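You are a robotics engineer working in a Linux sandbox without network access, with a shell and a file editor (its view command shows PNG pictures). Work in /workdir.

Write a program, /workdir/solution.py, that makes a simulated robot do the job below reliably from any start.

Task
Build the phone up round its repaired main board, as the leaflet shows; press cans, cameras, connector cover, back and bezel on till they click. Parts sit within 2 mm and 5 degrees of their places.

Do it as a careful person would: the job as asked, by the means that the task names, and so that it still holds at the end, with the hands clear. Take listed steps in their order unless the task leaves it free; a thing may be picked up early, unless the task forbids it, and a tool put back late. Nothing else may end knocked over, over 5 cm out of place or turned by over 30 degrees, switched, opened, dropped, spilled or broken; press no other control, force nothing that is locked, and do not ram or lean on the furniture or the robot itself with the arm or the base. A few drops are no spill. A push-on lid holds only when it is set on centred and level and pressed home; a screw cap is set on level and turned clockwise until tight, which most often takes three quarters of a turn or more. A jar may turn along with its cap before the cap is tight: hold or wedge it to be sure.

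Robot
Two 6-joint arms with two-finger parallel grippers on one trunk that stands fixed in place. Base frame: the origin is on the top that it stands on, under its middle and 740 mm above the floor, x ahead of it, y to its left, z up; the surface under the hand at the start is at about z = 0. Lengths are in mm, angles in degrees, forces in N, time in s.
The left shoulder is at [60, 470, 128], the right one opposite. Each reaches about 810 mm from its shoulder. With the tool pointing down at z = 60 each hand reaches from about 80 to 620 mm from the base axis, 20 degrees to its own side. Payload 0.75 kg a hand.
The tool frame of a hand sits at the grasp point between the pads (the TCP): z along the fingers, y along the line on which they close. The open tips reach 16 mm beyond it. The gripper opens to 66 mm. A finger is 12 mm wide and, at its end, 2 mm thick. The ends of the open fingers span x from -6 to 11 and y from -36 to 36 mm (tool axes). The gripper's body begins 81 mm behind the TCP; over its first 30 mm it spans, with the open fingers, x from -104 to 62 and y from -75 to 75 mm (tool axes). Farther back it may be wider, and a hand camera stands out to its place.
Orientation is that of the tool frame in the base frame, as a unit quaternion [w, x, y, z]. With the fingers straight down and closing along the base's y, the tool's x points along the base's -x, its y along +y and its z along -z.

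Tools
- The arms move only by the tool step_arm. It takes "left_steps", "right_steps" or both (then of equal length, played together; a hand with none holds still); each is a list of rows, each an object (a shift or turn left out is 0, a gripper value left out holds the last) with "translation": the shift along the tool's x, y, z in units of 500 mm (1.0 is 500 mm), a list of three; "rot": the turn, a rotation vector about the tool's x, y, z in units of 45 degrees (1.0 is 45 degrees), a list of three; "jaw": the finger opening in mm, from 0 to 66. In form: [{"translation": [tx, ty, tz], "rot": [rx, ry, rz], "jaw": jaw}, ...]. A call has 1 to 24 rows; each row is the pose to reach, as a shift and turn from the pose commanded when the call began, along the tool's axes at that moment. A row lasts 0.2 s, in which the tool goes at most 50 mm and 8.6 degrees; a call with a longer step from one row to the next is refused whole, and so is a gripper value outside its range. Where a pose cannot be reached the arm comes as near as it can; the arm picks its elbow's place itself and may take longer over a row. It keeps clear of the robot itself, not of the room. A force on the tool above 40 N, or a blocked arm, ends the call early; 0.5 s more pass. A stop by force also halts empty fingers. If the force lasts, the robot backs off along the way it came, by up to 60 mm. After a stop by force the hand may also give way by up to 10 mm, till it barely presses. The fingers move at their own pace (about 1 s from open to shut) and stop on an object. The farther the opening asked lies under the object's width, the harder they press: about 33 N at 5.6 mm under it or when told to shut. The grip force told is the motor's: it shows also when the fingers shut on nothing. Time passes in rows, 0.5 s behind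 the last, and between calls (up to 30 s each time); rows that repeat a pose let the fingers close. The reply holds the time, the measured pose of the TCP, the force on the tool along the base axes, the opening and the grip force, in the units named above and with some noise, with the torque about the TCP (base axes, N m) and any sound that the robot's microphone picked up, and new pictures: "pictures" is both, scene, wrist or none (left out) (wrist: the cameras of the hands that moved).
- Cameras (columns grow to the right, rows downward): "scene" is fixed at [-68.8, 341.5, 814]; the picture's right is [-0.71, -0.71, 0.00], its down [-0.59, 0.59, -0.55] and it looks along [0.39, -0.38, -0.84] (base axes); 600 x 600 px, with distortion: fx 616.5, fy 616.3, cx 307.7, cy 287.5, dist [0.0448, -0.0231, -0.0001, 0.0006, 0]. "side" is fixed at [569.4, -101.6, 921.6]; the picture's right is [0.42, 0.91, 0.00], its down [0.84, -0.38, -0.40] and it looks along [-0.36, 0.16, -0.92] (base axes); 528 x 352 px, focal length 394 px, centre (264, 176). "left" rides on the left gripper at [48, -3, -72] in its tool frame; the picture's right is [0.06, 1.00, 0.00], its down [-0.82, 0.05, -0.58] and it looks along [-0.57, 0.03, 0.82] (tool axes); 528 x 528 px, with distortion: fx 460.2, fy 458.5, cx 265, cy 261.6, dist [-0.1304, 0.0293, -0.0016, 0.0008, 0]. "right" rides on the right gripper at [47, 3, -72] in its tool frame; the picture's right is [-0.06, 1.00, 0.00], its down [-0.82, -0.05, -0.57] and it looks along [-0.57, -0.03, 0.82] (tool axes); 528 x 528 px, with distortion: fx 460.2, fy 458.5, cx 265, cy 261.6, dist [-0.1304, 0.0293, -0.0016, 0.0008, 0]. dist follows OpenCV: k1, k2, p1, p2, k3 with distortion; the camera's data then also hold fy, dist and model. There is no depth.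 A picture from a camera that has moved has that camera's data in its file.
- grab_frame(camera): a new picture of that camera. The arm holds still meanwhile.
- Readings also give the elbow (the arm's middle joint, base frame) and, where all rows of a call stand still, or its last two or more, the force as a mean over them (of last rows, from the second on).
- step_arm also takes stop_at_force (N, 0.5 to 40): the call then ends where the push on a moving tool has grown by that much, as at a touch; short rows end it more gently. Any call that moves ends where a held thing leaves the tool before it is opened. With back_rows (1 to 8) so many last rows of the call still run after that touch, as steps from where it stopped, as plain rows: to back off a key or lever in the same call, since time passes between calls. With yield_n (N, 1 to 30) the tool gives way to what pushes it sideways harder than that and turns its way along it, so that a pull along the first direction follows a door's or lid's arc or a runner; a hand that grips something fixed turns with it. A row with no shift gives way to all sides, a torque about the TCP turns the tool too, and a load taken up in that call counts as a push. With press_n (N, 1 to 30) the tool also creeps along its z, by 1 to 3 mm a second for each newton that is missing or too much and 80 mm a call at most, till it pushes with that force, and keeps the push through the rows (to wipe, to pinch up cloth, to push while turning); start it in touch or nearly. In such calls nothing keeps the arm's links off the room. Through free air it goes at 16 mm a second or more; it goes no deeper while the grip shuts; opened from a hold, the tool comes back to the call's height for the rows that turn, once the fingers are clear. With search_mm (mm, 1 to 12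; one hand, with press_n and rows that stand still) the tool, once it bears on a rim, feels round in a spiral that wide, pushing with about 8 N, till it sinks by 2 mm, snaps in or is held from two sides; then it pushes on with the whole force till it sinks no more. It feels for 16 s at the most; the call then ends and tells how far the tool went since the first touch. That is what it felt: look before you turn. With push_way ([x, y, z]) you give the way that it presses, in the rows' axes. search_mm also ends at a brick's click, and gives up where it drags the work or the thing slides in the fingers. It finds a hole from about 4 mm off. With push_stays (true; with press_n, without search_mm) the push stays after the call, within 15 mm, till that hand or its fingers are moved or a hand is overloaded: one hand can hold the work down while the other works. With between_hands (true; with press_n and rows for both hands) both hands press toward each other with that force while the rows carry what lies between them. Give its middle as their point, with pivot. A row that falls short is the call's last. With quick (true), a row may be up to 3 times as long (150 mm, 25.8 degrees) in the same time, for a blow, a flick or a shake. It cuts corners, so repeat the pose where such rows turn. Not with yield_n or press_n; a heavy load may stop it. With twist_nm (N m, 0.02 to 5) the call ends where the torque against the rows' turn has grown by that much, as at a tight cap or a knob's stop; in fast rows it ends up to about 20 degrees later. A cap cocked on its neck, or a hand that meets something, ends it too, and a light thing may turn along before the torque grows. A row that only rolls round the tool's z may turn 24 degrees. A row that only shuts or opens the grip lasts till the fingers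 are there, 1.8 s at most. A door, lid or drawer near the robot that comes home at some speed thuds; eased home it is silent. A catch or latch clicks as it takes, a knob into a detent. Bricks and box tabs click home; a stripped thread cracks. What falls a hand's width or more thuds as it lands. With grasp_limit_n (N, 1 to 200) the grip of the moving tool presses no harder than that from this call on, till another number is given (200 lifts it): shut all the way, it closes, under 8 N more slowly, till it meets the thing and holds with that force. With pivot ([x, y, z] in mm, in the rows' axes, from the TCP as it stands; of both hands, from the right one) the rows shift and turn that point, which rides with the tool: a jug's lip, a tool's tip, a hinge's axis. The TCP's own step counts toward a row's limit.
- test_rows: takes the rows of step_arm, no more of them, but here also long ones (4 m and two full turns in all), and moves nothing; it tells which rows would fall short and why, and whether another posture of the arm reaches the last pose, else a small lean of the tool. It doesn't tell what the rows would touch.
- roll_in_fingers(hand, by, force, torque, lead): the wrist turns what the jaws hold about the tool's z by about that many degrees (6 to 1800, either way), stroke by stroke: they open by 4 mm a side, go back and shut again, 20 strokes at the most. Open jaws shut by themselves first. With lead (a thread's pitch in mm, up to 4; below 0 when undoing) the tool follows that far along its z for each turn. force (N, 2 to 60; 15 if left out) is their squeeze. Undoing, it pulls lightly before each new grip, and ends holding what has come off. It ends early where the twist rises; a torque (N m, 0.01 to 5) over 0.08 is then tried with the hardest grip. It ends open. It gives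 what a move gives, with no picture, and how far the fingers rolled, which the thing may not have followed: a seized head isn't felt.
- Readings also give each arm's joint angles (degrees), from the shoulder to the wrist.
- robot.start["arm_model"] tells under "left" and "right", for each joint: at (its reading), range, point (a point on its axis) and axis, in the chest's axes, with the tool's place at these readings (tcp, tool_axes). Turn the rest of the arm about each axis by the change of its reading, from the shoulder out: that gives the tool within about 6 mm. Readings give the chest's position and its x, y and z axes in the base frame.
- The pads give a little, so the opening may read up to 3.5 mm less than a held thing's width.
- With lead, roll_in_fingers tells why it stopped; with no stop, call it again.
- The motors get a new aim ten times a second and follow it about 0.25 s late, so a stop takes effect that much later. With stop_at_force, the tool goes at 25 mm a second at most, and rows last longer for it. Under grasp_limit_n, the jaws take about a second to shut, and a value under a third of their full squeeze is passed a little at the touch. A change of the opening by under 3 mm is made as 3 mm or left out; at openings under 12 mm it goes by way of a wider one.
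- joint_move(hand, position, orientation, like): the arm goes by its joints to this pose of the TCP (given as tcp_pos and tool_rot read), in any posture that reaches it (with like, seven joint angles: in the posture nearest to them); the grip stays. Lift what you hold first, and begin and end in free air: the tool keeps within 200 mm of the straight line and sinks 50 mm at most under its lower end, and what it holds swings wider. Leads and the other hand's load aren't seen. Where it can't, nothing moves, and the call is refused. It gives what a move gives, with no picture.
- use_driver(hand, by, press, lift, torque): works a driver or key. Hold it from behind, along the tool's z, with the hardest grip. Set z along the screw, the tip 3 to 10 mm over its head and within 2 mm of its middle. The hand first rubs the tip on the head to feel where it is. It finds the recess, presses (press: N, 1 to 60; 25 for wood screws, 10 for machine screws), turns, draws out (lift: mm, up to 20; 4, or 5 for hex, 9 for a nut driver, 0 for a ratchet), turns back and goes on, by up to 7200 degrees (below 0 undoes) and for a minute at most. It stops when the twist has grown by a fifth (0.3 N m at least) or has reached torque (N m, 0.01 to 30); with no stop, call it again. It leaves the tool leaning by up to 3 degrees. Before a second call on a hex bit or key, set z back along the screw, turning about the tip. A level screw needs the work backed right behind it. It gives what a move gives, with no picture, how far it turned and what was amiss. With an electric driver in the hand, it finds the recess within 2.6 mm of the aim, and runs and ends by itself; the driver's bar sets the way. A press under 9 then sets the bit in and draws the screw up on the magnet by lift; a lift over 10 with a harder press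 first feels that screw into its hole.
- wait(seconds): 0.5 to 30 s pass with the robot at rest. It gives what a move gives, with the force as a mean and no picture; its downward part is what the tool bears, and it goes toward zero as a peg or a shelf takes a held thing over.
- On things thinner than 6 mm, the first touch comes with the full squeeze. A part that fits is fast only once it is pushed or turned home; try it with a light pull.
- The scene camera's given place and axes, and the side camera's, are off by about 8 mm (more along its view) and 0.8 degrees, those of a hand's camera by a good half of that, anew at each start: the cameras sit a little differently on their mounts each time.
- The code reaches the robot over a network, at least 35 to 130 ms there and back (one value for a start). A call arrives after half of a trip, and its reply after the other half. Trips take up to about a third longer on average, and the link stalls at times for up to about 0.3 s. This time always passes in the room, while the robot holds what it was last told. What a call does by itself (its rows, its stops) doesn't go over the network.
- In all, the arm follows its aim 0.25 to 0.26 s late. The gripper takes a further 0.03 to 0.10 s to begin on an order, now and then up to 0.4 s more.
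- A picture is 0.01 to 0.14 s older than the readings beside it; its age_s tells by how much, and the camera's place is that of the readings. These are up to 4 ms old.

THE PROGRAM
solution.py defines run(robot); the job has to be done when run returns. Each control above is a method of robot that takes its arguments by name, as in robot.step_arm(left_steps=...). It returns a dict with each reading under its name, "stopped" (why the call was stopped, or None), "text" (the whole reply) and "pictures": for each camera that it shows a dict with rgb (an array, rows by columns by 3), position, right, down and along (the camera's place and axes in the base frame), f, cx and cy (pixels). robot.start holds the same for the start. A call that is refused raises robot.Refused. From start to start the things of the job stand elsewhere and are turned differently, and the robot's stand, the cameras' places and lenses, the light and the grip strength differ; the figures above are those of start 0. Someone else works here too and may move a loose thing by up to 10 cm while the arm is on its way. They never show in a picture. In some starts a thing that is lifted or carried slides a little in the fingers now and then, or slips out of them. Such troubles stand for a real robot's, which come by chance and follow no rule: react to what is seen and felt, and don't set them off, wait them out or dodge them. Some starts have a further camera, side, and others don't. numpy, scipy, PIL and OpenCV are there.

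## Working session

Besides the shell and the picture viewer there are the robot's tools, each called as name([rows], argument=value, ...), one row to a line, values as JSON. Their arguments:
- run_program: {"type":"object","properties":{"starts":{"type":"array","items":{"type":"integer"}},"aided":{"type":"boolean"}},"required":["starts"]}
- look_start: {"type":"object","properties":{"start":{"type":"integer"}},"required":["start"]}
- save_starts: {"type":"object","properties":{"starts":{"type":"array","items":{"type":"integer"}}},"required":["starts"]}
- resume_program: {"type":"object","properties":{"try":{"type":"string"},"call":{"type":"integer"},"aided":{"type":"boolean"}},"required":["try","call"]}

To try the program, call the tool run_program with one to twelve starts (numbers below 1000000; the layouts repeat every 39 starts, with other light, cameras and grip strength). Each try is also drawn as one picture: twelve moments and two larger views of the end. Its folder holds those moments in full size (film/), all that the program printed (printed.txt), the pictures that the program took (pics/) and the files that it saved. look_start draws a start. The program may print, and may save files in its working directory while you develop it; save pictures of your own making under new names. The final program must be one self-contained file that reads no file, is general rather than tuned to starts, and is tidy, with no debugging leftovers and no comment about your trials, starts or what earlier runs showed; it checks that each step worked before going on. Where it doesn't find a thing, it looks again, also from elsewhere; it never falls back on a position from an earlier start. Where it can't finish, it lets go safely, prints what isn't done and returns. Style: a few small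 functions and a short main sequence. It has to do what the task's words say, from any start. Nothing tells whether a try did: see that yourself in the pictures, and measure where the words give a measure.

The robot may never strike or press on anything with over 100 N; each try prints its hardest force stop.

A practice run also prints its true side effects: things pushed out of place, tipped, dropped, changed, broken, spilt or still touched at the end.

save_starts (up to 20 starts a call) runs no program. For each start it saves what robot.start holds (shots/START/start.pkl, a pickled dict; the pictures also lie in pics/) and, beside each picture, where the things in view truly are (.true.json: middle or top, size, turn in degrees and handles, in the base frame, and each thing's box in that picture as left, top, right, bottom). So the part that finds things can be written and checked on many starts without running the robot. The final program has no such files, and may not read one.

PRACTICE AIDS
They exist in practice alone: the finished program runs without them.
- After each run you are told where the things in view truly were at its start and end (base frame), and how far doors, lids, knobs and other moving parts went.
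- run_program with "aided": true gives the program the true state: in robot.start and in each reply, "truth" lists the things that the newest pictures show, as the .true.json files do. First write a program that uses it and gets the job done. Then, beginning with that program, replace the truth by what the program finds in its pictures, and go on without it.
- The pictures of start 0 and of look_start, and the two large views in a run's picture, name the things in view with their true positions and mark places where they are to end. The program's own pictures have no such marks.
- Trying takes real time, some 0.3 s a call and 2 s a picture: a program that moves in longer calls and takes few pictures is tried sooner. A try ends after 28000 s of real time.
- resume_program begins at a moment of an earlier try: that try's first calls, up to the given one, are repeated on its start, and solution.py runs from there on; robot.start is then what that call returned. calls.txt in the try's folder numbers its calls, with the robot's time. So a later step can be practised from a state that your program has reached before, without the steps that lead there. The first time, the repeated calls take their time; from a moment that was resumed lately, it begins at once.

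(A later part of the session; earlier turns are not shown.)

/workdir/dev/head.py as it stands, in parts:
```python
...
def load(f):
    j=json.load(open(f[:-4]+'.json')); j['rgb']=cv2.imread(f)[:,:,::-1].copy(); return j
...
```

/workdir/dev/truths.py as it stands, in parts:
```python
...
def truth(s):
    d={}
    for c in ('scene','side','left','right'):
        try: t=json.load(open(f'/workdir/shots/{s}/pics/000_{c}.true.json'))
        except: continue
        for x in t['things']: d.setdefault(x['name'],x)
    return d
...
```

```bash
cd /workdir && for d in runs/041*; do echo "#### $d"; cat $d/printed.txt | cut -c1-170; done
```

```text
#### runs/041_start20
DROP battery 0.28 t=75 [([259.0, -131.0, 5.0], -44.0, 6)]
battery: dropped
confirm battery True [ 254. -131.    4.] -> [ 253.4 -130.4    3.9] tilt 7 t=104
regrip battery 51.1 [0.66 0.06 0.3 ]
DONE battery t=187
coil plate: the coil plate is not where it should be
confirm coil plate False [ 297. -178.   13.] -> [ 296.9 -177.6   12.7] tilt 0 t=218
confirm coil plate True [ 294. -158.   13.] -> [ 294.5 -157.8   12.5] tilt 16 t=230
DROP coil plate 0.41 t=269 [([318.0, -92.0, 4.0], -64.0, 6)]
coil plate: dropped
confirm coil plate True [314. -91.   3.] -> [313.8 -91.1   3.1] tilt 6 t=299
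grip coil plate right [ 0.    0.   -2.52] yaw -0 lean 4 battery
DROP coil plate 0.67 t=350 [([340.0, -60.0, 14.0], -90.0, 30)]
coil plate: dropped
confirm coil plate True [336. -58.  13.] -> [336.  -58.3  13.2] tilt 30 t=381
DROP coil plate 0.57 t=428 [([345.0, -62.0, 15.0], -83.0, 27)]
coil plate: dropped
confirm coil plate True [341. -60.  15.] -> [340.7 -60.2  14.6] tilt 27 t=459
DONE coil plate t=523
DROP SIM carrier 0.49 t=564 [([343.0, -71.0, 2.0], -71.0, 0)]
SIM carrier: dropped
confirm SIM carrier True [339. -70.  -0.] -> [338.8 -69.5  -0.2] tilt 1 t=594
grip SIM carrier right [0.   0.   0.33] yaw -0 lean 0 right mat
regrip SIM carrier 12.1 [ 0.23 -0.08  0.07]
regrip SIM carrier 12.1 [ 0.12 -0.09  0.27]
regrip SIM carrier 12.1 [ 0.08 -0.08  0.12]
SIM carrier: the SIM carrier was not gripped
confirm SIM carrier True [339. -70.  -1.] -> [339.7 -69.9  -0.8] tilt 1 t=671
grip SIM carrier left [0.   0.   3.17] yaw 180 lean 28 right mat
regrip SIM carrier 12.1 [-0.24  1.57  0.12]
regrip SIM carrier 12.1 [-0.61  2.53  0.04]
regrip SIM carrier 12.1 [ 0.02 -0.51  0.09]
SIM carrier: the SIM carrier was not gripped
confirm SIM carrier True [345. -71.  -1.] -> [344.5 -72.1  -1.1] tilt 0 t=787
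SIM carrier: the SIM carrier cannot be gripped where it lies
confirm SIM carrier True [344. -72.  -1.] -> [344.4 -72.   -1.1] tilt 1 t=810
SIM carrier: the SIM carrier cannot be gripped where it lies
confirm SIM carrier True [344. -72.  -1.] -> [344.4 -72.   -1.2] tilt 1 t=835
SIM carrier: the SIM carrier cannot be gripped where it lies
confirm SIM carrier True [344. -72.  -1.] -> [344.2 -72.   -1. ] tilt 1 t=859
SIM carrier: the SIM carrier cannot be gripped where it lies
confirm SIM carrier True [344. -72.  -1.] -> [344.4 -71.9  -0.9] tilt 1 t=883
SIM carrier: the SIM carrier cannot be gripped where it lies
confirm SIM carrier True [344. -72.  -1.] -> [344.4 -71.9  -0.9] tilt 1 t=906
FAILED SIM carrier the SIM carrier would not go in [([347.0, -71.0, 2.0], -73.0, 0)]
DROP back 0.15 t=950 [([335.0, -238.0, 12.0], -61.0, 11)]
back: dropped
back: the right mat was not found
back: the right mat was not found
back: the right mat was not found
back: the right mat was not found
back: the right mat was not found
back: the right mat was not found
back: the right mat was not found
back: the right mat was not found
back: the right mat was not found
back: the right mat was not found
back: the right mat was not found
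back: the right mat was not found
back: the right mat was not found
back: the right mat was not found
back: the right mat was not found
FAILED back the back would not go in [([335.0, -238.0, 12.0], -61.0, 11)]
Not done, as the back would not go in: back, bezel

#### runs/041_start21
DROP battery 0.45 t=83 [([247.0, -111.0, 9.0], -74.0, 14)]
battery: dropped
confirm battery True [ 243. -111.    8.] -> [ 243.1 -110.9    7.2] tilt 14 t=113
DONE battery t=176
DROP coil plate 0.21 t=214 [([265.0, -136.0, 11.0], -54.0, 12)]
coil plate: dropped
confirm coil plate True [ 262. -134.   10.] -> [ 261.5 -134.3    9.8] tilt 12 t=246
DROP coil plate 0.32 t=288 [([294.0, -91.0, 10.0], -59.0, 20)]
coil plate: dropped
confirm coil plate True [290. -90.   8.] -> [289.5 -90.3   8.5] tilt 19 t=321
grip coil plate left [ 0.    0.   -2.08] yaw -0 lean 0 battery
coil plate: the left hand cannot reach there
coil plate: the battery is not where it should be
confirm coil plate True [360.   0.  30.] -> [360.    1.1  30. ] tilt 2 t=463
DONE coil plate t=463
regrip SIM carrier 24.7 [ 0.02 -0.03 -1.18]
SIM carrier: the right hand cannot reach there
BAD placed SIM carrier on right mat [ 0.02 -0.39 -0.01 -0.12 -0.16  0.74]
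confirm SIM carrier True [ 310. -108.   13.] -> [ 310.1 -107.9   12.8] tilt 0 t=587
BAD placed SIM carrier on right mat [ 0.07 -0.44  0.1   0.26 -0.03  0.39]
BAD placed SIM carrier on right mat [ 0.08 -0.14 -0.03  0.32 -0.16 -0.36]
BAD placed SIM carrier on right mat [ 0.07  0.   -0.25  0.19 -0.15 -0.18]
BAD placed SIM carrier on right mat [ 0.05  0.13 -0.21  0.02  0.05 -0.49]
BAD placed SIM carrier on right mat [-0.13 -0.1   0.04  0.27  0.13  0.1 ]
BAD placed SIM carrier on right mat [-0.08 -0.11  0.12  0.08  0.18  0.17]
BAD placed SIM carrier on right mat [ 0.17 -0.58  0.09  0.23 -0.03  0.81]
SIM carrier: the right mat is not where it should be
BAD placed SIM carrier on right mat [ 0.13  0.39 -0.07  0.07  0.05 -0.64]
confirm SIM carrier True [ 311. -108.   13.] -> [ 310.8 -107.7   12.7] tilt 0 t=1064
BAD placed SIM carrier on right mat [ 0.18  0.12 -0.24  0.05  0.03 -0.66]
BAD placed SIM carrier on right mat [ 0.17  0.07 -0.12  0.32 -0.15 -0.42]
BAD placed SIM carrier on right mat [-0.05  0.02 -0.01  0.37 -0.05  0.35]
BAD placed SIM carrier on right mat [ 0.13 -0.36  0.08  0.17  0.22  0.13]
BAD placed SIM carrier on right mat [-0.12  0.09 -0.06  0.14  0.02 -0.5 ]
FAILED SIM carrier the SIM carrier would not go in [([314.0, -109.0, 15.0], -58.0, 0)]
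DROP back 0.27 t=1392 [([301.0, -193.0, 15.0], -21.0, 3)]
back: dropped
back: the right mat was not found
back: the right mat was not found
back: the right mat was not found
back: the right mat was not found
back: the right mat was not found
back: the right mat was not found
back: the right mat was not found
back: the right mat was not found
back: the right mat was not found
back: the right mat was not found
back: the right mat was not found
back: the right mat was not found
back: the right mat was not found
back: the right mat was not found
back: the right mat was not found
FAILED back the back would not go in [([301.0, -193.0, 15.0], -21.0, 3)]
Not done, as the back would not go in: back, bezel

#### runs/041_start23
DROP battery 0.62 t=80 [([303.0, -108.0, 10.0], -92.0, 6)]
battery: dropped
confirm battery True [ 308. -108.    9.] -> [ 308.3 -108.3    8.6] tilt 5 t=110
grip battery right [ 0.    0.   -0.64] yaw -0 lean 0 frame
DONE battery t=188
DROP coil plate 0.29 t=224 [([342.0, -138.0, 5.0], -93.0, 0)]
coil plate: dropped
confirm coil plate True [ 347. -139.    5.] -> [ 346.9 -138.6    4.7] tilt 0 t=255
DROP coil plate 0.15 t=305 [([345.0, -124.0, 7.0], -93.0, 4)]
coil plate: dropped
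confirm coil plate True [ 349. -124.    7.] -> [ 348.9 -124.7    6.7] tilt 4 t=337
DROP coil plate 0.18 t=384 [([346.0, -113.0, 13.0], -94.0, 29)]
coil plate: dropped
confirm coil plate True [ 351. -113.   13.] -> [ 350.8 -113.5   12.8] tilt 28 t=416
DONE coil plate t=490
DROP SIM carrier 0.31 t=521 [([389.0, -145.0, 7.0], -88.0, 0)]
SIM carrier: dropped
confirm SIM carrier True [ 393. -146.    5.] -> [ 393.3 -146.1    4.8] tilt 2 t=552
grip SIM carrier right [0.   0.   0.58] yaw -0 lean 0 right mat
regrip SIM carrier 12.2 [-0.22 -0.15  0.08]
regrip SIM carrier 12.2 [-0.91 -0.11  0.04]
regrip SIM carrier 12.2 [-0.7  -0.17  0.1 ]
SIM carrier: the SIM carrier was not gripped
confirm SIM carrier True [ 392. -146.    5.] -> [ 391.  -146.3    5.1] tilt 1 t=633
grip SIM carrier right [0.   0.   0.17] yaw 90 lean 0 right mat
SIM carrier: the right mat is not where it should be
SIM carrier: the right mat is not where it should be
SIM carrier: the right mat is not where it should be
SIM carrier: the right mat is not where it should be
SIM carrier: stopped (right hand): the held thing left the tool
confirm SIM carrier True [ 384. -210.    5.] -> [ 384.3 -210.1    5.5] tilt 1 t=774
grip SIM carrier right [ 0.    0.   -0.37] yaw -0 lean 0 right mat
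SIM carrier: the SIM carrier is not where it should be
confirm SIM carrier False [ 384. -210.    6.] -> [ 384.4 -209.9    5.6] tilt 1 t=804
confirm SIM carrier True [ 391. -180.    5.] -> [ 391.2 -180.3    5. ] tilt 2 t=813
grip SIM carrier right [0.   0.   0.35] yaw -0 lean 0 right mat
regrip SIM carrier 12.2 [ 0.42 -0.17  0.25]
regrip SIM carrier 12.2 [ 0.33 -0.06  0.2 ]
regrip SIM carrier 12.2 [ 0.11 -0.04  0.36]
SIM carrier: the SIM carrier was not gripped
confirm SIM carrier True [ 392. -181.    5.] -> [ 391.6 -180.8    5.4] tilt 2 t=882
grip SIM carrier right [ 0.    0.   -0.16] yaw -0 lean 0 right mat
regrip SIM carrier 12.2 [ 0.78 -0.06  0.47]
regrip SIM carrier 12.2 [ 0.35 -0.06  0.19]
regrip SIM carrier 12.2 [-0.13 -0.07  0.42]
SIM carrier: the SIM carrier was not gripped
confirm SIM carrier True [ 391. -179.    5.] -> [ 391.1 -179.5    6. ] tilt 2 t=988
FAILED SIM carrier the SIM carrier would not go in [([387.0, -179.0, 7.0], -160.0, 0)]
DROP back 0.29 t=1025 [([318.0, -213.0, 11.0], -95.0, 9)]
back: dropped
back: the right mat was not found
back: the right mat was not found
back: the right mat was not found
back: the right mat was not found
back: the right mat was not found
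back: the right mat was not found
back: the right mat was not found
back: the right mat was not found
back: the right mat was not found
back: the right mat was not found
back: the right mat was not found
back: the right mat was not found
back: the right mat was not found
back: the right mat was not found
back: the right mat was not found
FAILED back the back would not go in [([318.0, -213.0, 11.0], -95.0, 9)]
Not done, as the back would not go in: back, bezel

#### runs/041_start24
DROP battery 0.29 t=82 [([215.0, -152.0, 9.0], -89.0, 13)]
battery: dropped
confirm battery True [ 209. -153.    8.] -> [ 209.1 -152.8    8. ] tilt 13 t=113
DONE battery t=171
coil plate: the coil plate is not where it should be
confirm coil plate False [ 262. -206.   13.] -> [ 262.2 -205.9   13.1] tilt 0 t=203
confirm coil plate True [ 275. -205.   13.] -> [ 275.3 -205.4   12.9] tilt 0 t=214
DROP coil plate 0.52 t=257 [([290.0, -125.0, 5.0], -94.0, 10)]
coil plate: dropped
confirm coil plate True [ 286. -126.    5.] -> [ 285.7 -125.9    4.7] tilt 9 t=290
DROP coil plate 0.56 t=333 [([300.0, -121.0, 6.0], -87.0, 11)]
coil plate: dropped
confirm coil plate True [ 295. -122.    5.] -> [ 295.3 -121.6    5.4] tilt 10 t=365
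DROP coil plate 0.89 t=402 [([302.0, -58.0, 31.0], -89.0, 3)]
coil plate: dropped
confirm coil plate True [298. -59.  30.] -> [298.  -59.   30.7] tilt 3 t=434
grip coil plate right [0.   0.   0.17] yaw -0 lean 0 battery
coil plate: stopped in row 5 (right hand): the held thing left the tool
confirm coil plate True [297. -60.  30.] -> [297.3 -59.6  30.7] tilt 3 t=496
grip coil plate right [13.43 -0.   -0.68] yaw -0 lean 0 battery
coil plate: stopped in row 8 (right hand): the held thing left the tool
confirm coil plate True [301. -53.  31.] -> [301.1 -53.1  30.9] tilt 0 t=562
grip coil plate right [ 0.    0.   -0.64] yaw -0 lean 0 battery
regrip coil plate 45.4 [-1.66 -5.91  0.37]
regrip coil plate 55.9 [-0.59 -0.58 -0.62]
regrip coil plate 55.9 [-0.36 -0.59 -0.22]
coil plate: the coil plate was not gripped
confirm coil plate True [298. -53.  31.] -> [297.9 -52.6  30.9] tilt 1 t=691
grip coil plate right [ 0.    0.   -0.44] yaw -0 lean 0 battery
regrip coil plate 55.3 [-0.48 -0.8  -0.27]
regrip coil plate 55.9 [-0.2  -0.56 -0.78]
regrip coil plate 0.0 [-0.05 -0.14  1.32]
coil plate: the coil plate was not gripped
confirm coil plate True [298. -53.  31.] -> [298.  -52.5  30.6] tilt 2 t=774
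FAILED coil plate the coil plate would not go in [([302.0, -52.0, 30.0], -90.0, 2)]
DROP SIM carrier 0.72 t=811 [([291.0, -112.0, 7.0], -87.0, 25)]
SIM carrier: dropped
confirm SIM carrier True [ 287. -112.    5.] -> [ 286.9 -112.     5.1] tilt 25 t=843
grip SIM carrier right [ 6.3  -0.   -0.22] yaw -0 lean 0 right mat
regrip SIM carrier 14.4 [0.54 0.85 0.37]
regrip SIM carrier 14.6 [-0.37 -0.71  0.15]
BAD placed SIM carrier on right mat [-0.22 -0.03 -0.11  0.18 -0.13 -1.  ]
SIM carrier: it does not go into its slot
BAD placed SIM carrier on right mat [-0.01 -0.43 -0.43 -0.04 -0.48 -0.74]
confirm SIM carrier True [ 348. -207.   13.] -> [ 348.6 -207.4   12.6] tilt 1 t=1082
DONE SIM carrier t=1201
DROP back 0.74 t=1237 [([293.0, -120.0, 7.0], -91.0, 10)]
back: dropped
confirm back True [ 289. -122.    6.] -> [ 288.9 -121.6    5.8] tilt 10 t=1269
back: the back cannot be gripped where it lies
confirm back True [ 289. -122.    6.] -> [ 288.7 -121.6    5.9] tilt 10 t=1293
back: the back cannot be gripped where it lies
confirm back True [ 289. -122.    6.] -> [ 288.7 -121.6    5.9] tilt 10 t=1317
grip back right [ 0.   36.1   0.42] yaw -90 lean 0 frame
regrip back 42.4 [8.5  1.03 0.95]
regrip back 48.5 [5.47 0.37 0.13]
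back: stopped in row 7 (right hand): the held thing left the tool
confirm back True [ 288. -123.    5.] -> [ 288.4 -123.5    5.5] tilt 10 t=1430
grip back right [ 0.   36.1   0.33] yaw -90 lean 0 frame
DROP back 0.26 t=1492 [([297.0, -121.0, 6.0], -91.0, 10)]
back: dropped
confirm back True [ 293. -122.    5.] -> [ 293.  -122.3    5.4] tilt 10 t=1522
back: the back cannot be gripped where it lies
confirm back True [ 293. -122.    5.] -> [ 293.  -122.3    5.4] tilt 10 t=1547
back: the back cannot be gripped where it lies
confirm back True [ 293. -122.    5.] -> [ 293.1 -122.3    5.6] tilt 10 t=1571
back: the back cannot be gripped where it lies
confirm back True [ 293. -122.    6.] -> [ 293.1 -122.3    5.6] tilt 10 t=1596
FAILED back the back would not go in [([297.0, -121.0, 6.0], -91.0, 10)]
Not done, as the back would not go in: back, bezel

#### runs/041_start25
Not done, as the left mat was not found: battery, coil plate, SIM carrier, back, bezel

#### runs/041_start26
DROP battery 0.93 t=80 [([289.0, -62.0, 34.0], -90.0, 2)]
battery: dropped
confirm battery True [288. -59.  33.] -> [287.6 -59.1  32.8] tilt 1 t=110
DONE battery t=168
DROP coil plate 0.78 t=203 [([278.0, -117.0, 6.0], -101.0, 11)]
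coil plate: dropped
confirm coil plate True [ 276. -114.    5.] -> [ 276.2 -113.8    5.5] tilt 10 t=234
grip coil plate right [13.43 -0.   -1.19] yaw -0 lean 0 battery
DROP coil plate 0.21 t=266 [([278.0, -119.0, 6.0], -102.0, 10)]
coil plate: dropped
confirm coil plate True [ 277. -116.    5.] -> [ 276.7 -116.5    5.3] tilt 9 t=297
DROP coil plate 0.37 t=334 [([277.0, -124.0, 5.0], -93.0, 10)]
coil plate: dropped
confirm coil plate True [ 275. -121.    4.] -> [ 275.2 -121.1    4.8] tilt 9 t=366
DONE coil plate t=413
DROP SIM carrier 0.45 t=444 [([274.0, -138.0, 2.0], -88.0, 0)]
SIM carrier: dropped
confirm SIM carrier True [ 273. -135.    0.] -> [ 272.5 -135.6   -0.1] tilt 1 t=475
grip SIM carrier right [0.   0.   0.24] yaw -0 lean 0 right mat
regrip SIM carrier 12.3 [-0.12 -0.01  0.34]
regrip SIM carrier 12.3 [ 0.1  -0.13  0.28]
regrip SIM carrier 12.3 [ 0.06 -0.01  0.42]
SIM carrier: the SIM carrier was not gripped
confirm SIM carrier True [ 271. -136.   -1.] -> [ 271.4 -136.4   -0.5] tilt 1 t=551
grip SIM carrier right [0.   0.   0.61] yaw -0 lean 0 right mat
regrip SIM carrier 12.3 [ 0.82 -0.05  0.3 ]
regrip SIM carrier 12.3 [-0.34 -0.14  0.11]
regrip SIM carrier 12.3 [ 0.39 -0.01  0.33]
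SIM carrier: the SIM carrier was not gripped
confirm SIM carrier True [ 270. -136.   -1.] -> [ 270.1 -135.8   -0.7] tilt 1 t=622
grip SIM carrier right [0.   0.   0.83] yaw -0 lean 0 right mat
regrip SIM carrier 12.3 [ 0.7  -0.14  0.06]
regrip SIM carrier 12.3 [ 0.42 -0.12 -0.07]
regrip SIM carrier 12.3 [ 0.45 -0.13  0.05]
SIM carrier: the SIM carrier was not gripped
confirm SIM carrier False [ 268. -133.   -1.] -> [ 267.6 -132.5   -0.8] tilt 1 t=705
confirm SIM carrier True [ 212. -135.   -0.] -> [ 211.8 -134.2   -0.3] tilt 1 t=716
grip SIM carrier right [0.   0.   0.45] yaw -0 lean 0 right mat
regrip SIM carrier 12.3 [-0.34 -0.18  0.4 ]
regrip SIM carrier 12.3 [-0.07 -0.15  0.4 ]
regrip SIM carrier 12.3 [-0.08 -0.18  0.47]
SIM carrier: the SIM carrier was not gripped
confirm SIM carrier True [ 210. -134.   -1.] -> [ 209.7 -134.6   -0.7] tilt 1 t=808
grip SIM carrier right [0.  0.  0.9] yaw -0 lean 0 right mat
regrip SIM carrier 12.3 [-0.13 -0.16  0.33]
regrip SIM carrier 12.3 [-0.22 -0.17  0.17]
regrip SIM carrier 12.3 [-0.27 -0.16  0.08]
SIM carrier: the SIM carrier was not gripped
confirm SIM carrier True [ 208. -136.   -1.] -> [ 208.5 -136.3   -0.9] tilt 2 t=892
grip SIM carrier left [-6.06  0.    3.39] yaw 180 lean 32 right mat
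regrip SIM carrier 12.3 [-0.15 -0.28  0.36]
regrip SIM carrier 12.0 [ 0.01 -0.06  0.59]
regrip SIM carrier 12.3 [-0.47  0.11  0.27]
SIM carrier: the SIM carrier was not gripped
confirm SIM carrier True [ 208. -139.   -1.] -> [ 209.  -138.2   -0.9] tilt 0 t=1002
SIM carrier: the SIM carrier cannot be gripped where it lies
confirm SIM carrier True [ 209. -138.   -1.] -> [ 209.1 -138.2   -1. ] tilt 0 t=1026
FAILED SIM carrier the SIM carrier would not go in [([210.0, -139.0, 2.0], -67.0, 0)]
DROP back 0.27 t=1061 [([211.0, -232.0, 12.0], -80.0, 12)]
back: dropped
back: the right mat was not found
back: the right mat was not found
back: the right mat was not found
back: the right mat was not found
back: the right mat was not found
back: the right mat was not found
back: the right mat was not found
back: the right mat was not found
back: the right mat was not found
back: the right mat was not found
back: the right mat was not found
back: the right mat was not found
back: the right mat was not found
back: the right mat was not found
back: the right mat was not found
FAILED back the back would not go in [([211.0, -232.0, 12.0], -80.0, 12)]
Not done, as the back would not go in: back, bezel

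#### runs/041_start27
DROP battery 0.56 t=77 [([291.0, -101.0, 20.0], -98.0, 37)]
battery: dropped
confirm battery True [294. -98.  20.] -> [294.7 -97.5  19.5] tilt 35 t=107
battery: stopped in row 15 (right hand): the held thing left the tool
confirm battery True [305. -47.  26.] -> [305.  -46.6  25.8] tilt 1 t=177
DONE battery t=177
DROP coil plate 0.94 t=215 [([303.0, -58.0, 32.0], -91.0, 2)]
coil plate: dropped
confirm coil plate True [306. -55.  31.] -> [306.1 -54.7  31.3] tilt 1 t=245
grip coil plate right [ 0.    0.   -0.74] yaw -0 lean 0 battery
coil plate: stopped in row 5 (right hand): the held thing left the tool
confirm coil plate True [306. -55.  31.] -> [305.7 -55.5  30.9] tilt 4 t=310
grip coil plate right [13.43 -0.   -0.78] yaw -0 lean 0 battery
DROP coil plate 0.21 t=346 [([302.0, -59.0, 31.0], -90.0, 4)]
coil plate: dropped
confirm coil plate True [305. -56.  31.] -> [305.5 -56.   30.9] tilt 4 t=376
grip coil plate right [13.43 -0.   -0.86] yaw -0 lean 0 battery
coil plate: stopped in row 6 (right hand): the held thing left the tool
confirm coil plate True [306. -55.  31.] -> [305.8 -55.2  30.8] tilt 3 t=436
grip coil plate right [13.43 -0.   -0.53] yaw -0 lean 0 battery
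regrip coil plate 51.2 [ 0.11 -0.05  0.03]
DONE coil plate t=515
DROP SIM carrier 0.81 t=554 [([273.0, -96.0, 15.0], 13.0, 90)]
SIM carrier: dropped
confirm SIM carrier True [271. -66.  30.] -> [271.2 -65.8  27.5] tilt 2 t=587
SIM carrier: the SIM carrier cannot be gripped where it lies
confirm SIM carrier False [271. -66.  27.] -> [269.8 -65.7  27.1] tilt 2 t=614
confirm SIM carrier True [271. -66.  30.] -> [271.1 -65.7  28.1] tilt 1 t=626
SIM carrier: the SIM carrier cannot be gripped where it lies
confirm SIM carrier True [271. -66.  28.] -> [271.  -65.7  27.9] tilt 1 t=650
SIM carrier: the SIM carrier cannot be gripped where it lies
confirm SIM carrier True [271. -66.  28.] -> [271.1 -65.6  27.4] tilt 1 t=674
SIM carrier: the SIM carrier cannot be gripped where it lies
confirm SIM carrier True [271. -66.  27.] -> [269.5 -65.7  27.4] tilt 1 t=698
SIM carrier: the SIM carrier cannot be gripped where it lies
confirm SIM carrier False [269. -66.  27.] -> [269.3 -65.6  27.2] tilt 1 t=726
confirm SIM carrier True [270. -66.  30.] -> [270.9 -65.6  27.2] tilt 1 t=737
DONE SIM carrier t=771
DROP back 0.32 t=806 [([283.0, -198.0, 12.0], -99.0, 11)]
back: dropped
back: the right mat was not found
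back: the right mat was not found
back: the right mat was not found
back: the right mat was not found
back: the right mat was not found
back: the right mat was not found
back: the right mat was not found
back: the right mat was not found
back: the right mat was not found
back: the right mat was not found
back: the right mat was not found
back: the right mat was not found
back: the right mat was not found
back: the right mat was not found
back: the right mat was not found
FAILED back the back would not go in [([283.0, -198.0, 12.0], -99.0, 11)]
Not done, as the back would not go in: back, bezel

#### runs/041_start28
DROP battery 0.39 t=76 [([242.0, -161.0, 5.0], -84.0, 6)]
battery: dropped
confirm battery True [ 247. -163.    4.] -> [ 247.6 -163.3    3.8] tilt 6 t=106
DONE battery t=159
DROP coil plate 0.40 t=195 [([290.0, -148.0, 4.0], -83.0, 6)]
coil plate: dropped
confirm coil plate True [ 296. -151.    3.] -> [ 295.6 -151.6    2.9] tilt 6 t=226
grip coil plate right [ 0.    0.   -2.06] yaw -0 lean 0 battery
DROP coil plate 0.86 t=264 [([300.0, -64.0, 32.0], -89.0, 2)]
coil plate: dropped
confirm coil plate True [306. -67.  31.] -> [306.1 -67.1  31.4] tilt 1 t=294
grip coil plate right [ 0.   0.  -1.7] yaw 90 lean 0 battery
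regrip coil plate 53.1 [-0.02 -0.39  0.57]
DROP coil plate 0.42 t=349 [([302.0, -58.0, 31.0], -90.0, 3)]
coil plate: dropped
confirm coil plate True [307. -61.  30.] -> [307.4 -60.9  30.4] tilt 3 t=382
grip coil plate right [13.43 -0.   -0.43] yaw -0 lean 0 battery
coil plate: stopped in row 9 (right hand): the held thing left the tool
confirm coil plate True [308. -53.  30.] -> [307.7 -53.5  29.6] tilt 2 t=446
DONE coil plate t=446
DROP SIM carrier 0.43 t=478 [([322.0, -135.0, 2.0], -79.0, 0)]
SIM carrier: dropped
confirm SIM carrier True [ 328. -138.   -0.] -> [ 327.9 -138.    -0.2] tilt 1 t=509
grip SIM carrier right [0.   0.   0.39] yaw -0 lean 0 right mat
regrip SIM carrier 12.2 [ 0.3  -0.11  0.17]
regrip SIM carrier 12.2 [ 0.12 -0.08  0.13]
regrip SIM carrier 12.2 [ 0.12 -0.08  0.19]
SIM carrier: the SIM carrier was not gripped
confirm SIM carrier True [ 327. -138.   -1.] -> [ 327.  -138.4   -0.7] tilt 1 t=574
grip SIM carrier right [0.   0.   0.87] yaw -0 lean 0 right mat
regrip SIM carrier 12.2 [-0.02 -0.04  0.15]
regrip SIM carrier 12.2 [ 0.13 -0.1   0.19]
regrip SIM carrier 12.2 [ 0.63 -0.14  0.45]
SIM carrier: the SIM carrier was not gripped
confirm SIM carrier True [ 327. -139.   -1.] -> [ 327.3 -139.3   -0.8] tilt 1 t=648
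grip SIM carrier right [0.   0.   0.88] yaw -0 lean 0 right mat
regrip SIM carrier 12.2 [ 0.18 -0.05  0.22]
regrip SIM carrier 12.2 [ 0.05 -0.1   0.17]
regrip SIM carrier 12.2 [-0.26 -0.12  0.12]
SIM carrier: the SIM carrier was not gripped
confirm SIM carrier True [ 325. -139.   -1.] -> [ 325.3 -138.8   -1. ] tilt 1 t=730
SIM carrier: the SIM carrier cannot be gripped where it lies
confirm SIM carrier True [ 325. -139.   -1.] -> [ 325.4 -138.9   -0.8] tilt 1 t=754
grip SIM carrier right [-6.3   0.    0.84] yaw -0 lean 0 right mat
regrip SIM carrier 12.2 [-0.26 -0.03  0.35]
regrip SIM carrier 12.2 [ 0.07 -0.01  0.13]
regrip SIM carrier 12.2 [0.73 0.01 0.18]
SIM carrier: the SIM carrier was not gripped
confirm SIM carrier True [ 321. -138.   -1.] -> [ 321.2 -138.    -0.9] tilt 1 t=849
grip SIM carrier right [-6.3   0.    0.85] yaw -0 lean 0 right mat
regrip SIM carrier 12.4 [-0.21  0.06  0.22]
regrip SIM carrier 12.2 [-0.02 -0.02  0.27]
regrip SIM carrier 12.2 [-0.79  0.02  0.33]
SIM carrier: the SIM carrier was not gripped
confirm SIM carrier True [ 316. -137.   -1.] -> [ 316.5 -137.3   -0.9] tilt 1 t=952
grip SIM carrier left [-5.45  0.    4.09] yaw 180 lean 40 right mat
SIM carrier: the SIM carrier is not where it should be
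confirm SIM carrier True [ 316. -137.   -1.] -> [ 316.  -136.6   -0.3] tilt 1 t=1025
FAILED SIM carrier the SIM carrier would not go in [([311.0, -134.0, 2.0], -80.0, 0)]
DROP back 0.76 t=1066 [([298.0, -121.0, 14.0], -85.0, 12)]
back: dropped
confirm back True [ 303. -123.   14.] -> [ 302.8 -123.1   13.7] tilt 12 t=1096
DROP back 0.46 t=1130 [([314.0, -128.0, 8.0], -87.0, 3)]
back: dropped
confirm back True [ 318. -131.    7.] -> [ 318.3 -130.7    7.3] tilt 4 t=1159
grip back right [ -0.   -36.1   -0.78] yaw -90 lean 0 frame
DONE back t=1255
DROP bezel 0.60 t=1292 [([359.0, -124.0, 1.0], -118.0, 0)]
bezel: dropped
confirm bezel True [ 364. -127.    0.] -> [ 364.2 -126.8    0. ] tilt 2 t=1321
grip bezel right [0.  0.  0.2] yaw -0 lean 0 back
DONE bezel t=1417
The phone is built up.
```

```bash
cd /workdir && grep -H "ok slid\|left the tool" runs/0{27,28,29,31,32,34,37,38,39}_*/full.txt | grep -v '!!' | cut -c1-170; python3 -c "
import sys; sys.path.insert(0,'dev')
from truths import truth
print(list(truth(0).keys()))"; cat dev/truths.py
```

```text
runs/027_start1/full.txt:LOST large camera False 28 20 1  left the tool [363.89 123.12  44.69] [[353.0, 131.0, 7.0], 180]
runs/027_start1/full.txt:LOST small camera False 28 8 3  left the tool [357.98  66.14  48.89] [[346.0, 67.0, 2.0], 0]
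runs/027_start1/full.txt:LOST battery True 10 20 0  left the tool [ 246.15 -160.84   36.09] [[239.0, -166.0, 15.0], 0]
runs/027_start1/full.txt:LOST coil plate False 10 8 0  left the tool [ 326.28 -174.81   30.18] [[324.0, -183.0, 13.0], 0]
runs/027_start14/full.txt:LOST charging board False 10 20 5  left the tool [448.06 113.74  13.94] [[450.0, 138.0, 7.0], 0]
runs/027_start14/full.txt:LOST back False 28 20 2  left the tool [ 353.38 -149.68   48.45] [[348.0, -106.0, 19.0], 30]
runs/027_start14/full.txt:LOST bezel False 28 8 3  left the tool [ 412.69 -206.32   46.36] [[407.0, -213.0, 6.0], 0]
runs/027_start5/full.txt:LOST battery False 10 20 4  left the tool [ 167.46 -187.81   48.37] [[194.0, -133.0, 10.0], 11]
runs/028_start1/full.txt:TROUBLE battery t=818 stopped in row 9 (right hand): the held thing left the tool [273.26 -86.94  46.33]
runs/028_start14/full.txt:TROUBLE battery t=868 stopped in row 10 (right hand): the held thing left the tool [ 286.59 -167.28   47.37]
runs/028_start4/full.txt:TROUBLE battery t=482 stopped in row 11 (right hand): the held thing left the tool [ 255.26 -102.96   43.  ]
runs/029_start14/full.txt:TROUBLE large camera t=344 stopped in row 1 (left hand): the held thing left the tool [396.65 -47.38  33.68]
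runs/029_start4/full.txt:TROUBLE coil plate t=673 stopped in row 8 (right hand): the held thing left the tool [ 245.24 -180.79   35.44]
runs/034_start0/full.txt:battery: stopped in row 5 (right hand): the held thing left the tool
runs/038_start0/full.txt:  ok slid small can [-0.04 -0.   -2.03  0.04  0.51 -0.  ]
runs/038_start0/full.txt:  ok slid charging board [-0.03  0.05 -1.46 -0.27 -0.93 -0.08]
runs/038_start12/full.txt:  ok slid charging board [-0.12 -0.01 -1.62  0.23 -1.87 -0.09]
runs/038_start12/full.txt:back: stopped in row 10 (right hand): the held thing left the tool
runs/038_start12/full.txt:  ok slid bezel [-0.07  0.01 -0.81 -0.13  5.9   0.01]
runs/038_start14/full.txt:  ok slid connector cover [-0.   -0.03 -2.16  0.11  0.05  0.  ]
runs/038_start14/full.txt:coil plate: stopped in row 19 (right hand): the held thing left the tool
runs/038_start31/full.txt:  ok slid main board [-0.04  0.03 -1.05 -0.33  2.49  0.07]
runs/038_start31/full.txt:  ok slid SIM carrier [-0.03  0.04 -2.32  0.24 -2.66 -0.28]
runs/038_start31/full.txt:SIM carrier: stopped in row 3 (right hand): the held thing left the tool
runs/038_start31/full.txt:  ok slid SIM carrier [ 0.05  0.05 -1.45  0.15 -7.74  0.11]
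runs/038_start31/full.txt:  ok slid SIM carrier [ 0.01  0.1  -0.65 -0.38 -2.84 -0.15]
runs/038_start4/full.txt:  ok slid main board [-0.04 -0.02 -1.35  0.07  3.76 -0.01]
runs/038_start4/full.txt:  ok slid battery [-0.06  0.04 -4.39  0.25  1.3   0.02]
runs/038_start5/full.txt:  ok slid earpiece [ 0.   -0.02 -2.11 -0.57 -0.12  0.02]
runs/039_start45/full.txt:  ok slid large camera [-0.05 -0.   -1.46  0.09  0.34  0.01]
runs/039_start46/full.txt:  ok slid bezel [-0.02 -0.11 -2.15 -0.18  0.25  0.06]
runs/039_start49/full.txt:  ok slid main board [-0.    0.01 -1.57 -0.11  2.61 -0.07]
runs/039_start49/full.txt:  ok slid large camera [-0.06 -0.01 -2.06  0.22 -0.13 -0.05]
runs/039_start49/full.txt:  ok slid connector cover [ 0.   -0.07 -2.5   0.28  0.29 -0.03]
runs/039_start54/full.txt:coil plate: stopped in row 13 (right hand): the held thing left the tool
runs/039_start57/full.txt:  ok slid small can [-0.03  0.02 -1.65 -0.03  0.23 -0.  ]
['repaired main board', 'phone earpiece', 'coin motor', 'loudspeaker box', 'small charging board', 'flat phone battery', 'charging coil plate', 'sim card carrier', 'large shield can', 'small shield can', 'connector cover', 'large camera', 'small camera', 'teal phone back', 'camera bezel', 'open phone frame']
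import json,pickle,numpy as np
def truth(s):
    d={}
    for c in ('scene','side','left','right'):
        try: t=json.load(open(f'/workdir/shots/{s}/pics/000_{c}.true.json'))
        except: continue
        for x in t['things']: d.setdefault(x['name'],x)
    return d
def start(s): return pickle.load(open(f'/workdir/shots/{s}/start.pkl','rb'))
```

```bash
cd /workdir && ls dev/*.py | tr '\n' ' '; cat runs/027_start1/printed.txt | cut -c1-150 | head -70; grep -l "LOST" dev/e*.py
```

```text
dev/an.py dev/ba.py dev/ba_finger.py dev/ba_frame.py dev/ba_mats.py dev/cam.py dev/data.py dev/e1.py dev/e10.py dev/e11.py dev/e12.py dev/e13.py dev/e14.py dev/e15.py dev/e16.py dev/e17.py dev/e18.py dev/e19.py dev/e2.py dev/e20.py dev/e21.py dev/e22.py dev/e23.py dev/e24.py dev/e25.py dev/e26.py dev/e27.py dev/e28.py dev/e29.py dev/e3.py dev/e30.py dev/e4.py dev/e5.py dev/e6.py dev/e7.py dev/e8.py dev/e9.py dev/errs.py dev/find1.py dev/find2.py dev/find3.py dev/find4.py dev/find5.py dev/fing2.py dev/fit1.py dev/fit2.py dev/fit3.py dev/head.py dev/kin.py dev/lib0.py dev/log.py dev/mk28.py dev/mont.py dev/press1.py dev/press2.py dev/show.py dev/sim1.py dev/slack.py dev/st1.py dev/st2.py dev/t.py dev/t1.py dev/t2.py dev/truths.py dev/van.py dev/vision_old.py LOST large camera False 28 20 1  left the tool [363.89 123.12  44.69] [[353.0, 131.0, 7.0], 180]
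LOST small camera False 28 8 3  left the tool [357.98  66.14  48.89] [[346.0, 67.0, 2.0], 0]
LOST coin motor True 10 8 5 fter the stop) [241.12 150.49  13.19] [[236.0, 143.0, 10.0], 90]
LOST earpiece False 28 8 0 fter the stop) [357.13 125.46  17.93] [[344.0, 126.0, 11.0], 140]
LOST battery True 10 20 0  left the tool [ 246.15 -160.84   36.09] [[239.0, -166.0, 15.0], 0]
LOST coil plate False 10 8 0  left the tool [ 326.28 -174.81   30.18] [[324.0, -183.0, 13.0], 0]

dev/e20.py
dev/e21.py
dev/e22.py
dev/e24.py
dev/e25.py
```

```bash
cd /workdir && cat dev/e21.py; grep -h "coil\|back" runs/027_*/full.txt | grep -v '^  v\|!!' | cut -c1-170 | head -80
```

```text
TN={'main board':'repaired main board','large can':'large shield can','small can':'small shield can','earpiece':'phone earpiece','loudspeaker':'loudspeaker box','charging board':'small charging board','battery':'flat phone battery','coil plate':'charging coil plate','SIM carrier':'sim card carrier','back':'teal phone back','bezel':'camera bezel'}
def tru(A,name):
    for t in A.reply.get('truth',[]):
        if t['name']==TN.get(name,name): return t
def views(b,A,name,spot,EV,kind,rng):
    world=b.world; world.put(name,None,flat(0,0,-100),np.ones(6)); A.jaw=WIDE; A.withdraw(); T=None; ev=dict(name=name,at=spot,kind=kind,pics=[])
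    ahead=55*SIGN[A.side]
    for k,dist in enumerate((200,200,140)):
        p=np.r_[spot[:2]+rng.normal(size=2)*25,8] if k<2 or not T else np.array(T['centre'])
        for q in list(b.vantage(A,p,dist,np.roll([ahead,ahead/3,ahead*1.6,0],-k)))[:1]:
            A.swing(q)
            if k<2: b.look(A,'jig',A.side+' mat')
            snap(b,A,'lost '+name); T=tru(A,name) or T; ev['pics'].append(len(LOOKS)-1)
    ev['truth']=T; EV.append(ev); pickle.dump(EV,open('ev.pkl','wb')); dump()
    print('LOST',kind,name,spot.round(),[(T or {}).get(k) for k in ('centre','tilt')])
    if T and T.get('tilt',0)<5: world.put(name,None,flat(*T['centre'][:2],T['centre'][2]-b.bodies[name].tops.max()/2,T['yaw']),np.ones(6))
@quiet
def run(robot):
    drops=round(robot.start['left_tcp_pos'][0],1) in (308.5,376.6,347.5,397.2,293.4)
    b=Bench(robot); world=b.world; rng=np.random.default_rng(int(robot.start['left_tcp_pos'][0]*10)); EV=[]
    for a in b.arms.values(): a.swing(PARKED)
    b.overlook()
    for side,A in b.arms.items():
        b.survey(A,side+' mat',10)
        A.see_fingers(); A.grip(30); A.see_fingers(); A.jaw=66
        b.survey(A,'jig',22)
        b.look(A,'jig','frame')
        for part in PARTS:
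            if part.side!=side: continue
            keep(b,part.name)
            try:
                if drops:
                    if world.parent[part.host] is None and part.host!='jig': part=Part(part.name,'frame',(0,0 if part.name=='coil plate' else 40,27),part.across)
                    grip=choose_grip(b,A,part); pick(b,A,part.name,grip)
                    here=world.at(A.tips); far=world.at(part.host)@pose(part.seat)@grip; far[2,3]=CRUISE
                    A.go(shifted(here,gap(here,far)*rng.uniform(.05,1)),pace=20); spot=world.at(part.name)[:3,3]; A.grip(A.opening+8)
                    views(b,A,part.name,spot,EV,'drop',rng); continue
                pick(b,A,part.name,choose_grip(b,A,part))
                if part.lean: slide_in(b,A,part)
                else: place(b,A,part.name,part.host,pose(part.seat))
                if part.clicks: press(b,A,part)
                if 'stops so far' in A.reply['text']: A.withdraw()
            except Trouble as e:
                print('TROUBLE',part.name,'t=%.0f'%A.reply['clock'],str(e)[-60:],world.at(A.tips)[:3,3])
                if 'left the tool' in str(e):
                    views(b,A,part.name,world.at(A.tips)[:3,3],EV,'slip',rng)
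                    if part.name in('main board','battery','back'): world.put(part.name,part.host,pose(part.seat),np.ones(6))
                else:
                    snap(b,A,'trouble')
                    if world.parent[part.name]==A.tips: world.put(part.name,None,flat(0,0,-100),np.ones(6))
                    A.jaw=A.opening+5 if A.opening<60 else 66; A.withdraw(); A.grip(WIDE); snap(b,A,'trouble')
        A.withdraw(); A.swing(PARKED)
LOST coil plate False 10 8 0  left the tool [ 326.28 -174.81   30.18] [[324.0, -183.0, 13.0], 0]
LOST back False 28 20 2  left the tool [ 353.38 -149.68   48.45] [[348.0, -106.0, 19.0], 30]
```

```bash
cd /workdir && cat dev/e20.py; grep -v '^  v\|!!\|  settle' runs/027_start14/full.txt | cut -c1-170 | head -60
```

```text
from dataclasses import replace
TN={'main board':'repaired main board','large can':'large shield can','small can':'small shield can','earpiece':'phone earpiece','loudspeaker':'loudspeaker box','charging board':'small charging board','battery':'flat phone battery','coil plate':'charging coil plate','SIM carrier':'sim card carrier','back':'teal phone back','bezel':'camera bezel'}
def tru(A,name):
    for t in A.reply.get('truth',[]):
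        if t['name']==TN.get(name,name): return t
@quiet
def run(robot):
    b=Bench(robot); world=b.world; rng=np.random.default_rng(int(abs(robot.start['right_tcp_pos'][0]*robot.start['left_tcp_pos'][1])))
    for a in b.arms.values(): a.swing(PARKED[a.side])
    b.overlook(); EV=[]
    for side,A in b.arms.items():
        b.survey(A,side+' mat',10)
        A.see_fingers(); A.grip(30); A.see_fingers(); A.jaw=66
        b.survey(A,'jig',22)
        for part in PARTS:
            if part.side!=side or part.lean: continue
            deep=rng.random()<.5; force=int(rng.choice([10,28])); pace=int(rng.choice([8,20]))
            p=replace(part,low=-5) if deep else part; mat=side+' mat'; ev=dict(name=part.name,deep=deep,force=force,pace=pace,legs=[],lost=None); EV.append(ev)
            try:
                grip=choose_grip(b,A,p); goal=lambda h=0: above(world.at(p.name)@grip,h)
                A.jaw=min(p.width+9,WIDE); travel(A,goal(22)); world.loosen(p.name,(1.5,1.5,0,0,0,2.5)); b.look(A,mat,p.name)
                A.go(goal(3)); A.settle(goal(),.6,.3,1.5); b.look(A,mat,p.name); A.grip(0,6,grasp_limit_n=force)
                world.loosen(p.name,(.6,.6,.05,.3,.3,1.5)); b.look(A,mat,p.name); home=world.at(A.tips); rest=world.at(p.name)
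                world.move(p.name,A.tips,(.1,.1,.1,.5,.5,.3)); ev['grip']=untwist(world.at(A.tips,p.name))[:3]
                far=world.at(p.host if p.host=='frame' else 'frame')@pose(p.seat if p.host=='frame' else (0,30,27))@grip; far[2,3]=46; near=above(home,46-home[2,3])
                for g in near,far,near,far,near:
                    A.go(g,pace=8 if not ev['legs'] else pace); b.look(A,p.name)
                    ev['legs'].append((A.reply['clock'],untwist(inv(world.at(p.name,A.tips))@inv(world.at(A.tips,p.name)).T.T if False else world.at(A.tips,p.name))[:3],A.opening,tru(A,p.name),world.at(p.name)))
                A.go(above(rest@world.at(A.tips,p.name),3)); A.settle(above(rest@world.at(A.tips,p.name),.6),.8,.6,3); A.grip(A.opening+5); world.move(p.name,mat,np.ones(6))
                A.go(above(world.at(A.tips),20))
            except Trouble as e:
                here=world.at(A.tips); ev['lost']=str(e); ev['at']=here; ev['t']=A.reply['clock']
                if world.parent[p.name]==A.tips: world.put(p.name,None,flat(0,0,-100),np.ones(6))
                try:
                    A.jaw=WIDE; A.go(above(here,25)); 
                    for g in list(b.vantage(A,np.r_[(here[:2,3]+rest[:2,3])/2,10],190,(-70*-SIGN[side],40*SIGN[side])))[:2]:
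                        A.swing(g); snap(b,A,'lost '+p.name); ev['truth']=tru(A,p.name) or ev.get('truth')
                except Trouble: pass
                print('LOST',p.name,deep,force,pace,len(ev['legs']),str(e)[-14:],here[:3,3],[(ev.get('truth') or {}).get(k) for k in ('centre','tilt')])
            pickle.dump(EV,open('ev.pkl','wb'))
        try: A.go(above(world.at(A.tips),30))
        except Trouble: pass
        A.swing(PARKED[side])
LOST large can False 10 20 1 ot reach there [344.01 193.09  45.39] [[352.0, 210.0, 14.0], 0]
LOST small can True 28 8 1 ot reach there [340.35 146.6   45.26] [[352.0, 166.0, 14.0], 0]
LOST large camera True 28 20 1 ot reach there [397.18 188.36  45.48] [[407.0, 209.0, 15.0], 0]
LOST small camera False 28 20 1 ot reach there [393.4  143.45  45.38] [[405.0, 164.0, 15.0], 0]
LOST connector cover False 28 8 1 ot reach there [335.42  99.82  46.23] [[347.0, 91.0, 9.0], 90]
LOST charging board False 10 20 5  left the tool [448.06 113.74  13.94] [[450.0, 138.0, 7.0], 0]
LOST back False 28 20 2  left the tool [ 353.38 -149.68   48.45] [[348.0, -106.0, 19.0], 30]
LOST bezel False 28 8 3  left the tool [ 412.69 -206.32   46.36] [[407.0, -213.0, 6.0], 0]
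```

```bash
cd /workdir && grep -n -B14 -A12 "left hand cannot reach" runs/041_start21/full.txt | cut -c1-170; python3 - <<'E'
import pickle,numpy as np
np.set_printoptions(precision=1,suppress=True,linewidth=200)
L=pickle.load(open('/workdir/runs/041_start21/log.pkl','rb'))
for l in L:
    if 335<l['t']<400 and l['side']=='left': print('%.0f'%l['t'],l['q'],l['tips'][:3,3],'%.0f'%l['o'])
E
```

```text
231-  settle 7s [ 1.45 -2.06 -7.94  0.01 -0.04 -0.07] -> [ 0.04 -0.39  0.13  0.39  0.14 -0.18]
232-  settle 10s [ 0.91 -1.82 -4.58  0.39  0.14 -0.18] -> [ 0.14 -0.28 -0.17  0.09 -0.09  0.04]
233-  v062 jig              n  58 share 0.53 [ 0.05  0.   -0.03  0.    0.03 -0.01] sd [0.29 0.2  0.4  0.13] 0.0s g0
234-  v062 frame            n  14 share 0.25 [-0.01  0.    0.    0.   -0.    0.  ] sd [0.41 0.27 0.35 0.29] 0.1s g2
235-  v062 coil plate       n 448 share 0.82 [ 0.17 -0.18  0.07  0.01 -0.03  0.04] sd [0.53 0.41 0.24 0.75] 0.2s g1
236-  settle 9s [-0.04 -0.53 -0.08  0.05 -0.1   0.08] -> [ 0.05  0.01 -0.19  0.18  0.1  -0.04]
237-== pinch t=370 coil plate left
238-  v063 jig              n  76 share 0.44 [0.2  0.02 0.07 0.01 0.04 0.02] sd [0.27 0.19 0.37 0.12] 0.0s g2
239-  v063 frame            n  11 share nan None sd [0.4  0.28 0.36 0.24] 0.0s g0
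240-  v063 coil plate       n 403 share 0.79 [-0.23  0.03  0.15  0.13  0.22  0.19] sd [0.31 0.18 0.18 0.5 ] 0.2s g1
241-  v064 jig              n  88 share 0.69 [ 0.01 -0.02 -0.03 -0.05  0.   -0.  ] sd [0.28 0.21 0.38 0.12] 0.1s g0
242-  v064 frame            n  55 share 0.81 [ 0.02  0.11 -0.04  0.01 -0.03 -0.01] sd [0.38 0.25 0.36 0.24] 0.0s g0
243-  v064 coil plate       n 401 share 0.84 [ 0.02 -0.02  0.    0.19 -0.21  0.04] sd [0.11 0.11 0.14 0.34] 0.1s g2
244-  ok held coil plate 51.2 [ 0.13  0.03 -2.  ] tilt 19
245:coil plate: the left hand cannot reach there
246-== recover t=378 coil plate left
247-  v065 jig              n 193 share 0.78 [-5.87 -3.02 -0.63 -0.09 -0.16 -4.66] sd [ 5.  5. 10.  3.] 0.7s g2
248-  v065 jig              n 260 share 0.79 [ 0.01 -0.07  0.27 -0.07 -0.02 -0.06] sd [1.25 1.25 2.5  0.75] 0.2s g0
249-== place t=385 coil plate left
250-  v066 jig              n   5 share nan None sd [0.62 0.59 0.47 0.12] 0.0s g0
251-  v066 frame            n 331 share 0.34 [ 0.49 -0.11 -0.08  0.01  0.05  0.03] sd [0.69 0.63 0.48 0.31] 0.2s g0
252-  v066 battery          n  15 share 0.13 [ 0.03  0.04 -0.   -0.    0.    0.01] sd [0.75 0.68 0.52 0.41] 0.1s g0
253-  v066 coil plate       n 396 share 0.83 [ 0.03 -0.05  0.01  0.33 -0.2  -0.12] sd [0.5  0.5  1.   2.01] 0.4s g1
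254-coil plate: the battery is not where it should be
255-== recover t=391 coil plate left
256-  v067 jig              n 184 share 0.77 [-9.23  0.19 -0.44 -0.01 -0.05 -4.61] sd [ 5.  5. 10.  3.] 0.8s g2
257-  v067 jig              n 206 share 0.77 [ 0.03 -0.02  0.09  0.01 -0.04 -0.02] sd [1.25 1.25 2.5  0.75] 0.2s g2
337 [  69.4   30.4   77.2   -7.2   52.2 -147.3] [281.7 -43.   62.7] 58
339 [  69.5   38.2   67.7   -4.6   52.1 -168.5] [286.2 -82.9  43.7] 58
340 [  69.5   38.2   67.7   -4.6   52.  -168.5] [286.1 -82.9  43.7] 58
343 [  69.5   41.1   66.9   -4.5   50.4 -168.6] [287.3 -87.   19.1] 58
344 [  69.5   41.2   66.8   -4.5   50.5 -168.6] [287.4 -87.2  19.4] 58
346 [  69.5   42.    66.4   -4.5   49.9 -168.7] [288.5 -89.9  14.3] 58
348 [  69.5   42.    66.4   -4.6   49.9 -168.4] [289.  -89.7  14.2] 58
349 [  69.5   41.9   66.7   -4.6   49.3 -168.4] [289.3 -90.2  13.6] 58
350 [  69.5   41.9   66.8   -4.6   49.3 -168.4] [289.2 -90.1  13.4] 58
351 [  69.5   41.9   67.2   -4.6   49.  -168.4] [288.9 -88.9  11.1] 58
353 [  69.4   42.6   66.    -4.2   49.6 -169. ] [289.4 -91.5  10.7] 58
355 [  69.4   42.5   66.1   -4.5   49.6 -168.8] [290.5 -90.6  10.3] 58
357 [  69.4   42.5   66.1   -4.6   49.5 -168.8] [290.6 -90.9  10.5] 58
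359 [  69.4   42.9   65.9   -4.4   49.5 -168.6] [289.8 -91.8   8.3] 58
360 [  69.4   42.9   65.8   -4.4   49.5 -168.6] [289.9 -92.    8.3] 58
361 [  69.4   42.8   66.2   -4.3   49.4 -168.8] [289.6 -90.5   6.7] 58
362 [  69.4   42.8   66.2   -4.3   49.4 -168.8] [289.7 -90.5   6.7] 58
363 [  69.4   42.9   66.2   -4.5   49.5 -168.6] [289.8 -90.3   6.8] 58
364 [  69.4   42.9   66.2   -4.5   49.1 -168.6] [290.1 -91.3   7. ] 58
365 [  69.4   42.8   66.3   -4.5   49.3 -168.6] [289.8 -90.7   7. ] 58
366 [  69.5   42.8   66.2   -4.6   49.2 -168.5] [289.9 -91.    7.2] 58
367 [  69.5   42.8   66.2   -4.6   49.2 -168.5] [289.9 -91.1   7.1] 58
368 [  69.5   42.8   66.3   -4.6   49.1 -168.5] [289.8 -91.    6.9] 58
369 [  69.5   42.8   66.3   -4.6   49.1 -168.5] [289.8 -91.    6.9] 58
370 [  69.5   42.8   66.3   -4.6   49.1 -168.5] [289.7 -91.    6.8] 58
373 [  69.4   42.8   66.4   -4.6   49.1 -168.7] [289.7 -90.8   6.8] 51
374 [  69.5   42.8   66.3   -4.7   49.2 -168.5] [289.8 -90.8   6.8] 51
377 [  69.5   41.2   64.4   -4.3   53.  -169. ] [289.  -90.1  30.7] 51
378 [  69.5   41.2   64.3   -4.3   53.1 -169. ] [289.  -90.2  30.9] 51
380 [  69.5   36.5   65.    -4.2   57.7 -169.2] [283.8 -77.8  69.5] 51
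381 [  69.5   36.5   65.    -4.1   57.8 -169.3] [283.7 -77.5  69.5] 51
384 [58.9 35.2 50.3 -0.3 93.3  2.5] [329.2  32.3 146.4] 51
385 [58.9 35.1 50.4 -0.3 93.2  2.5] [329.3  32.5 146.4] 51
390 [ 58.1  46.2  48.8  -0.6  81.8 -32.8] [360.9   0.2  50.7] 51
391 [ 58.2  46.3  48.6  -0.7  82.  -32.7] [360.9   0.3  50.6] 51
394 [ 58.1  42.5  51.7  -0.6  83.5 -32.8] [353.1  12.6  70.5] 51
395 [ 58.2  42.6  51.6  -0.7  83.7 -32.7] [353.   12.8  70.3] 51
396 [58.5 35.2 50.8 -0.5 92.7  2.6] [332.7  33.9 143.8] 51
397 [58.6 35.2 50.7 -0.5 92.8  2.7] [332.5  33.9 144.2] 51
```

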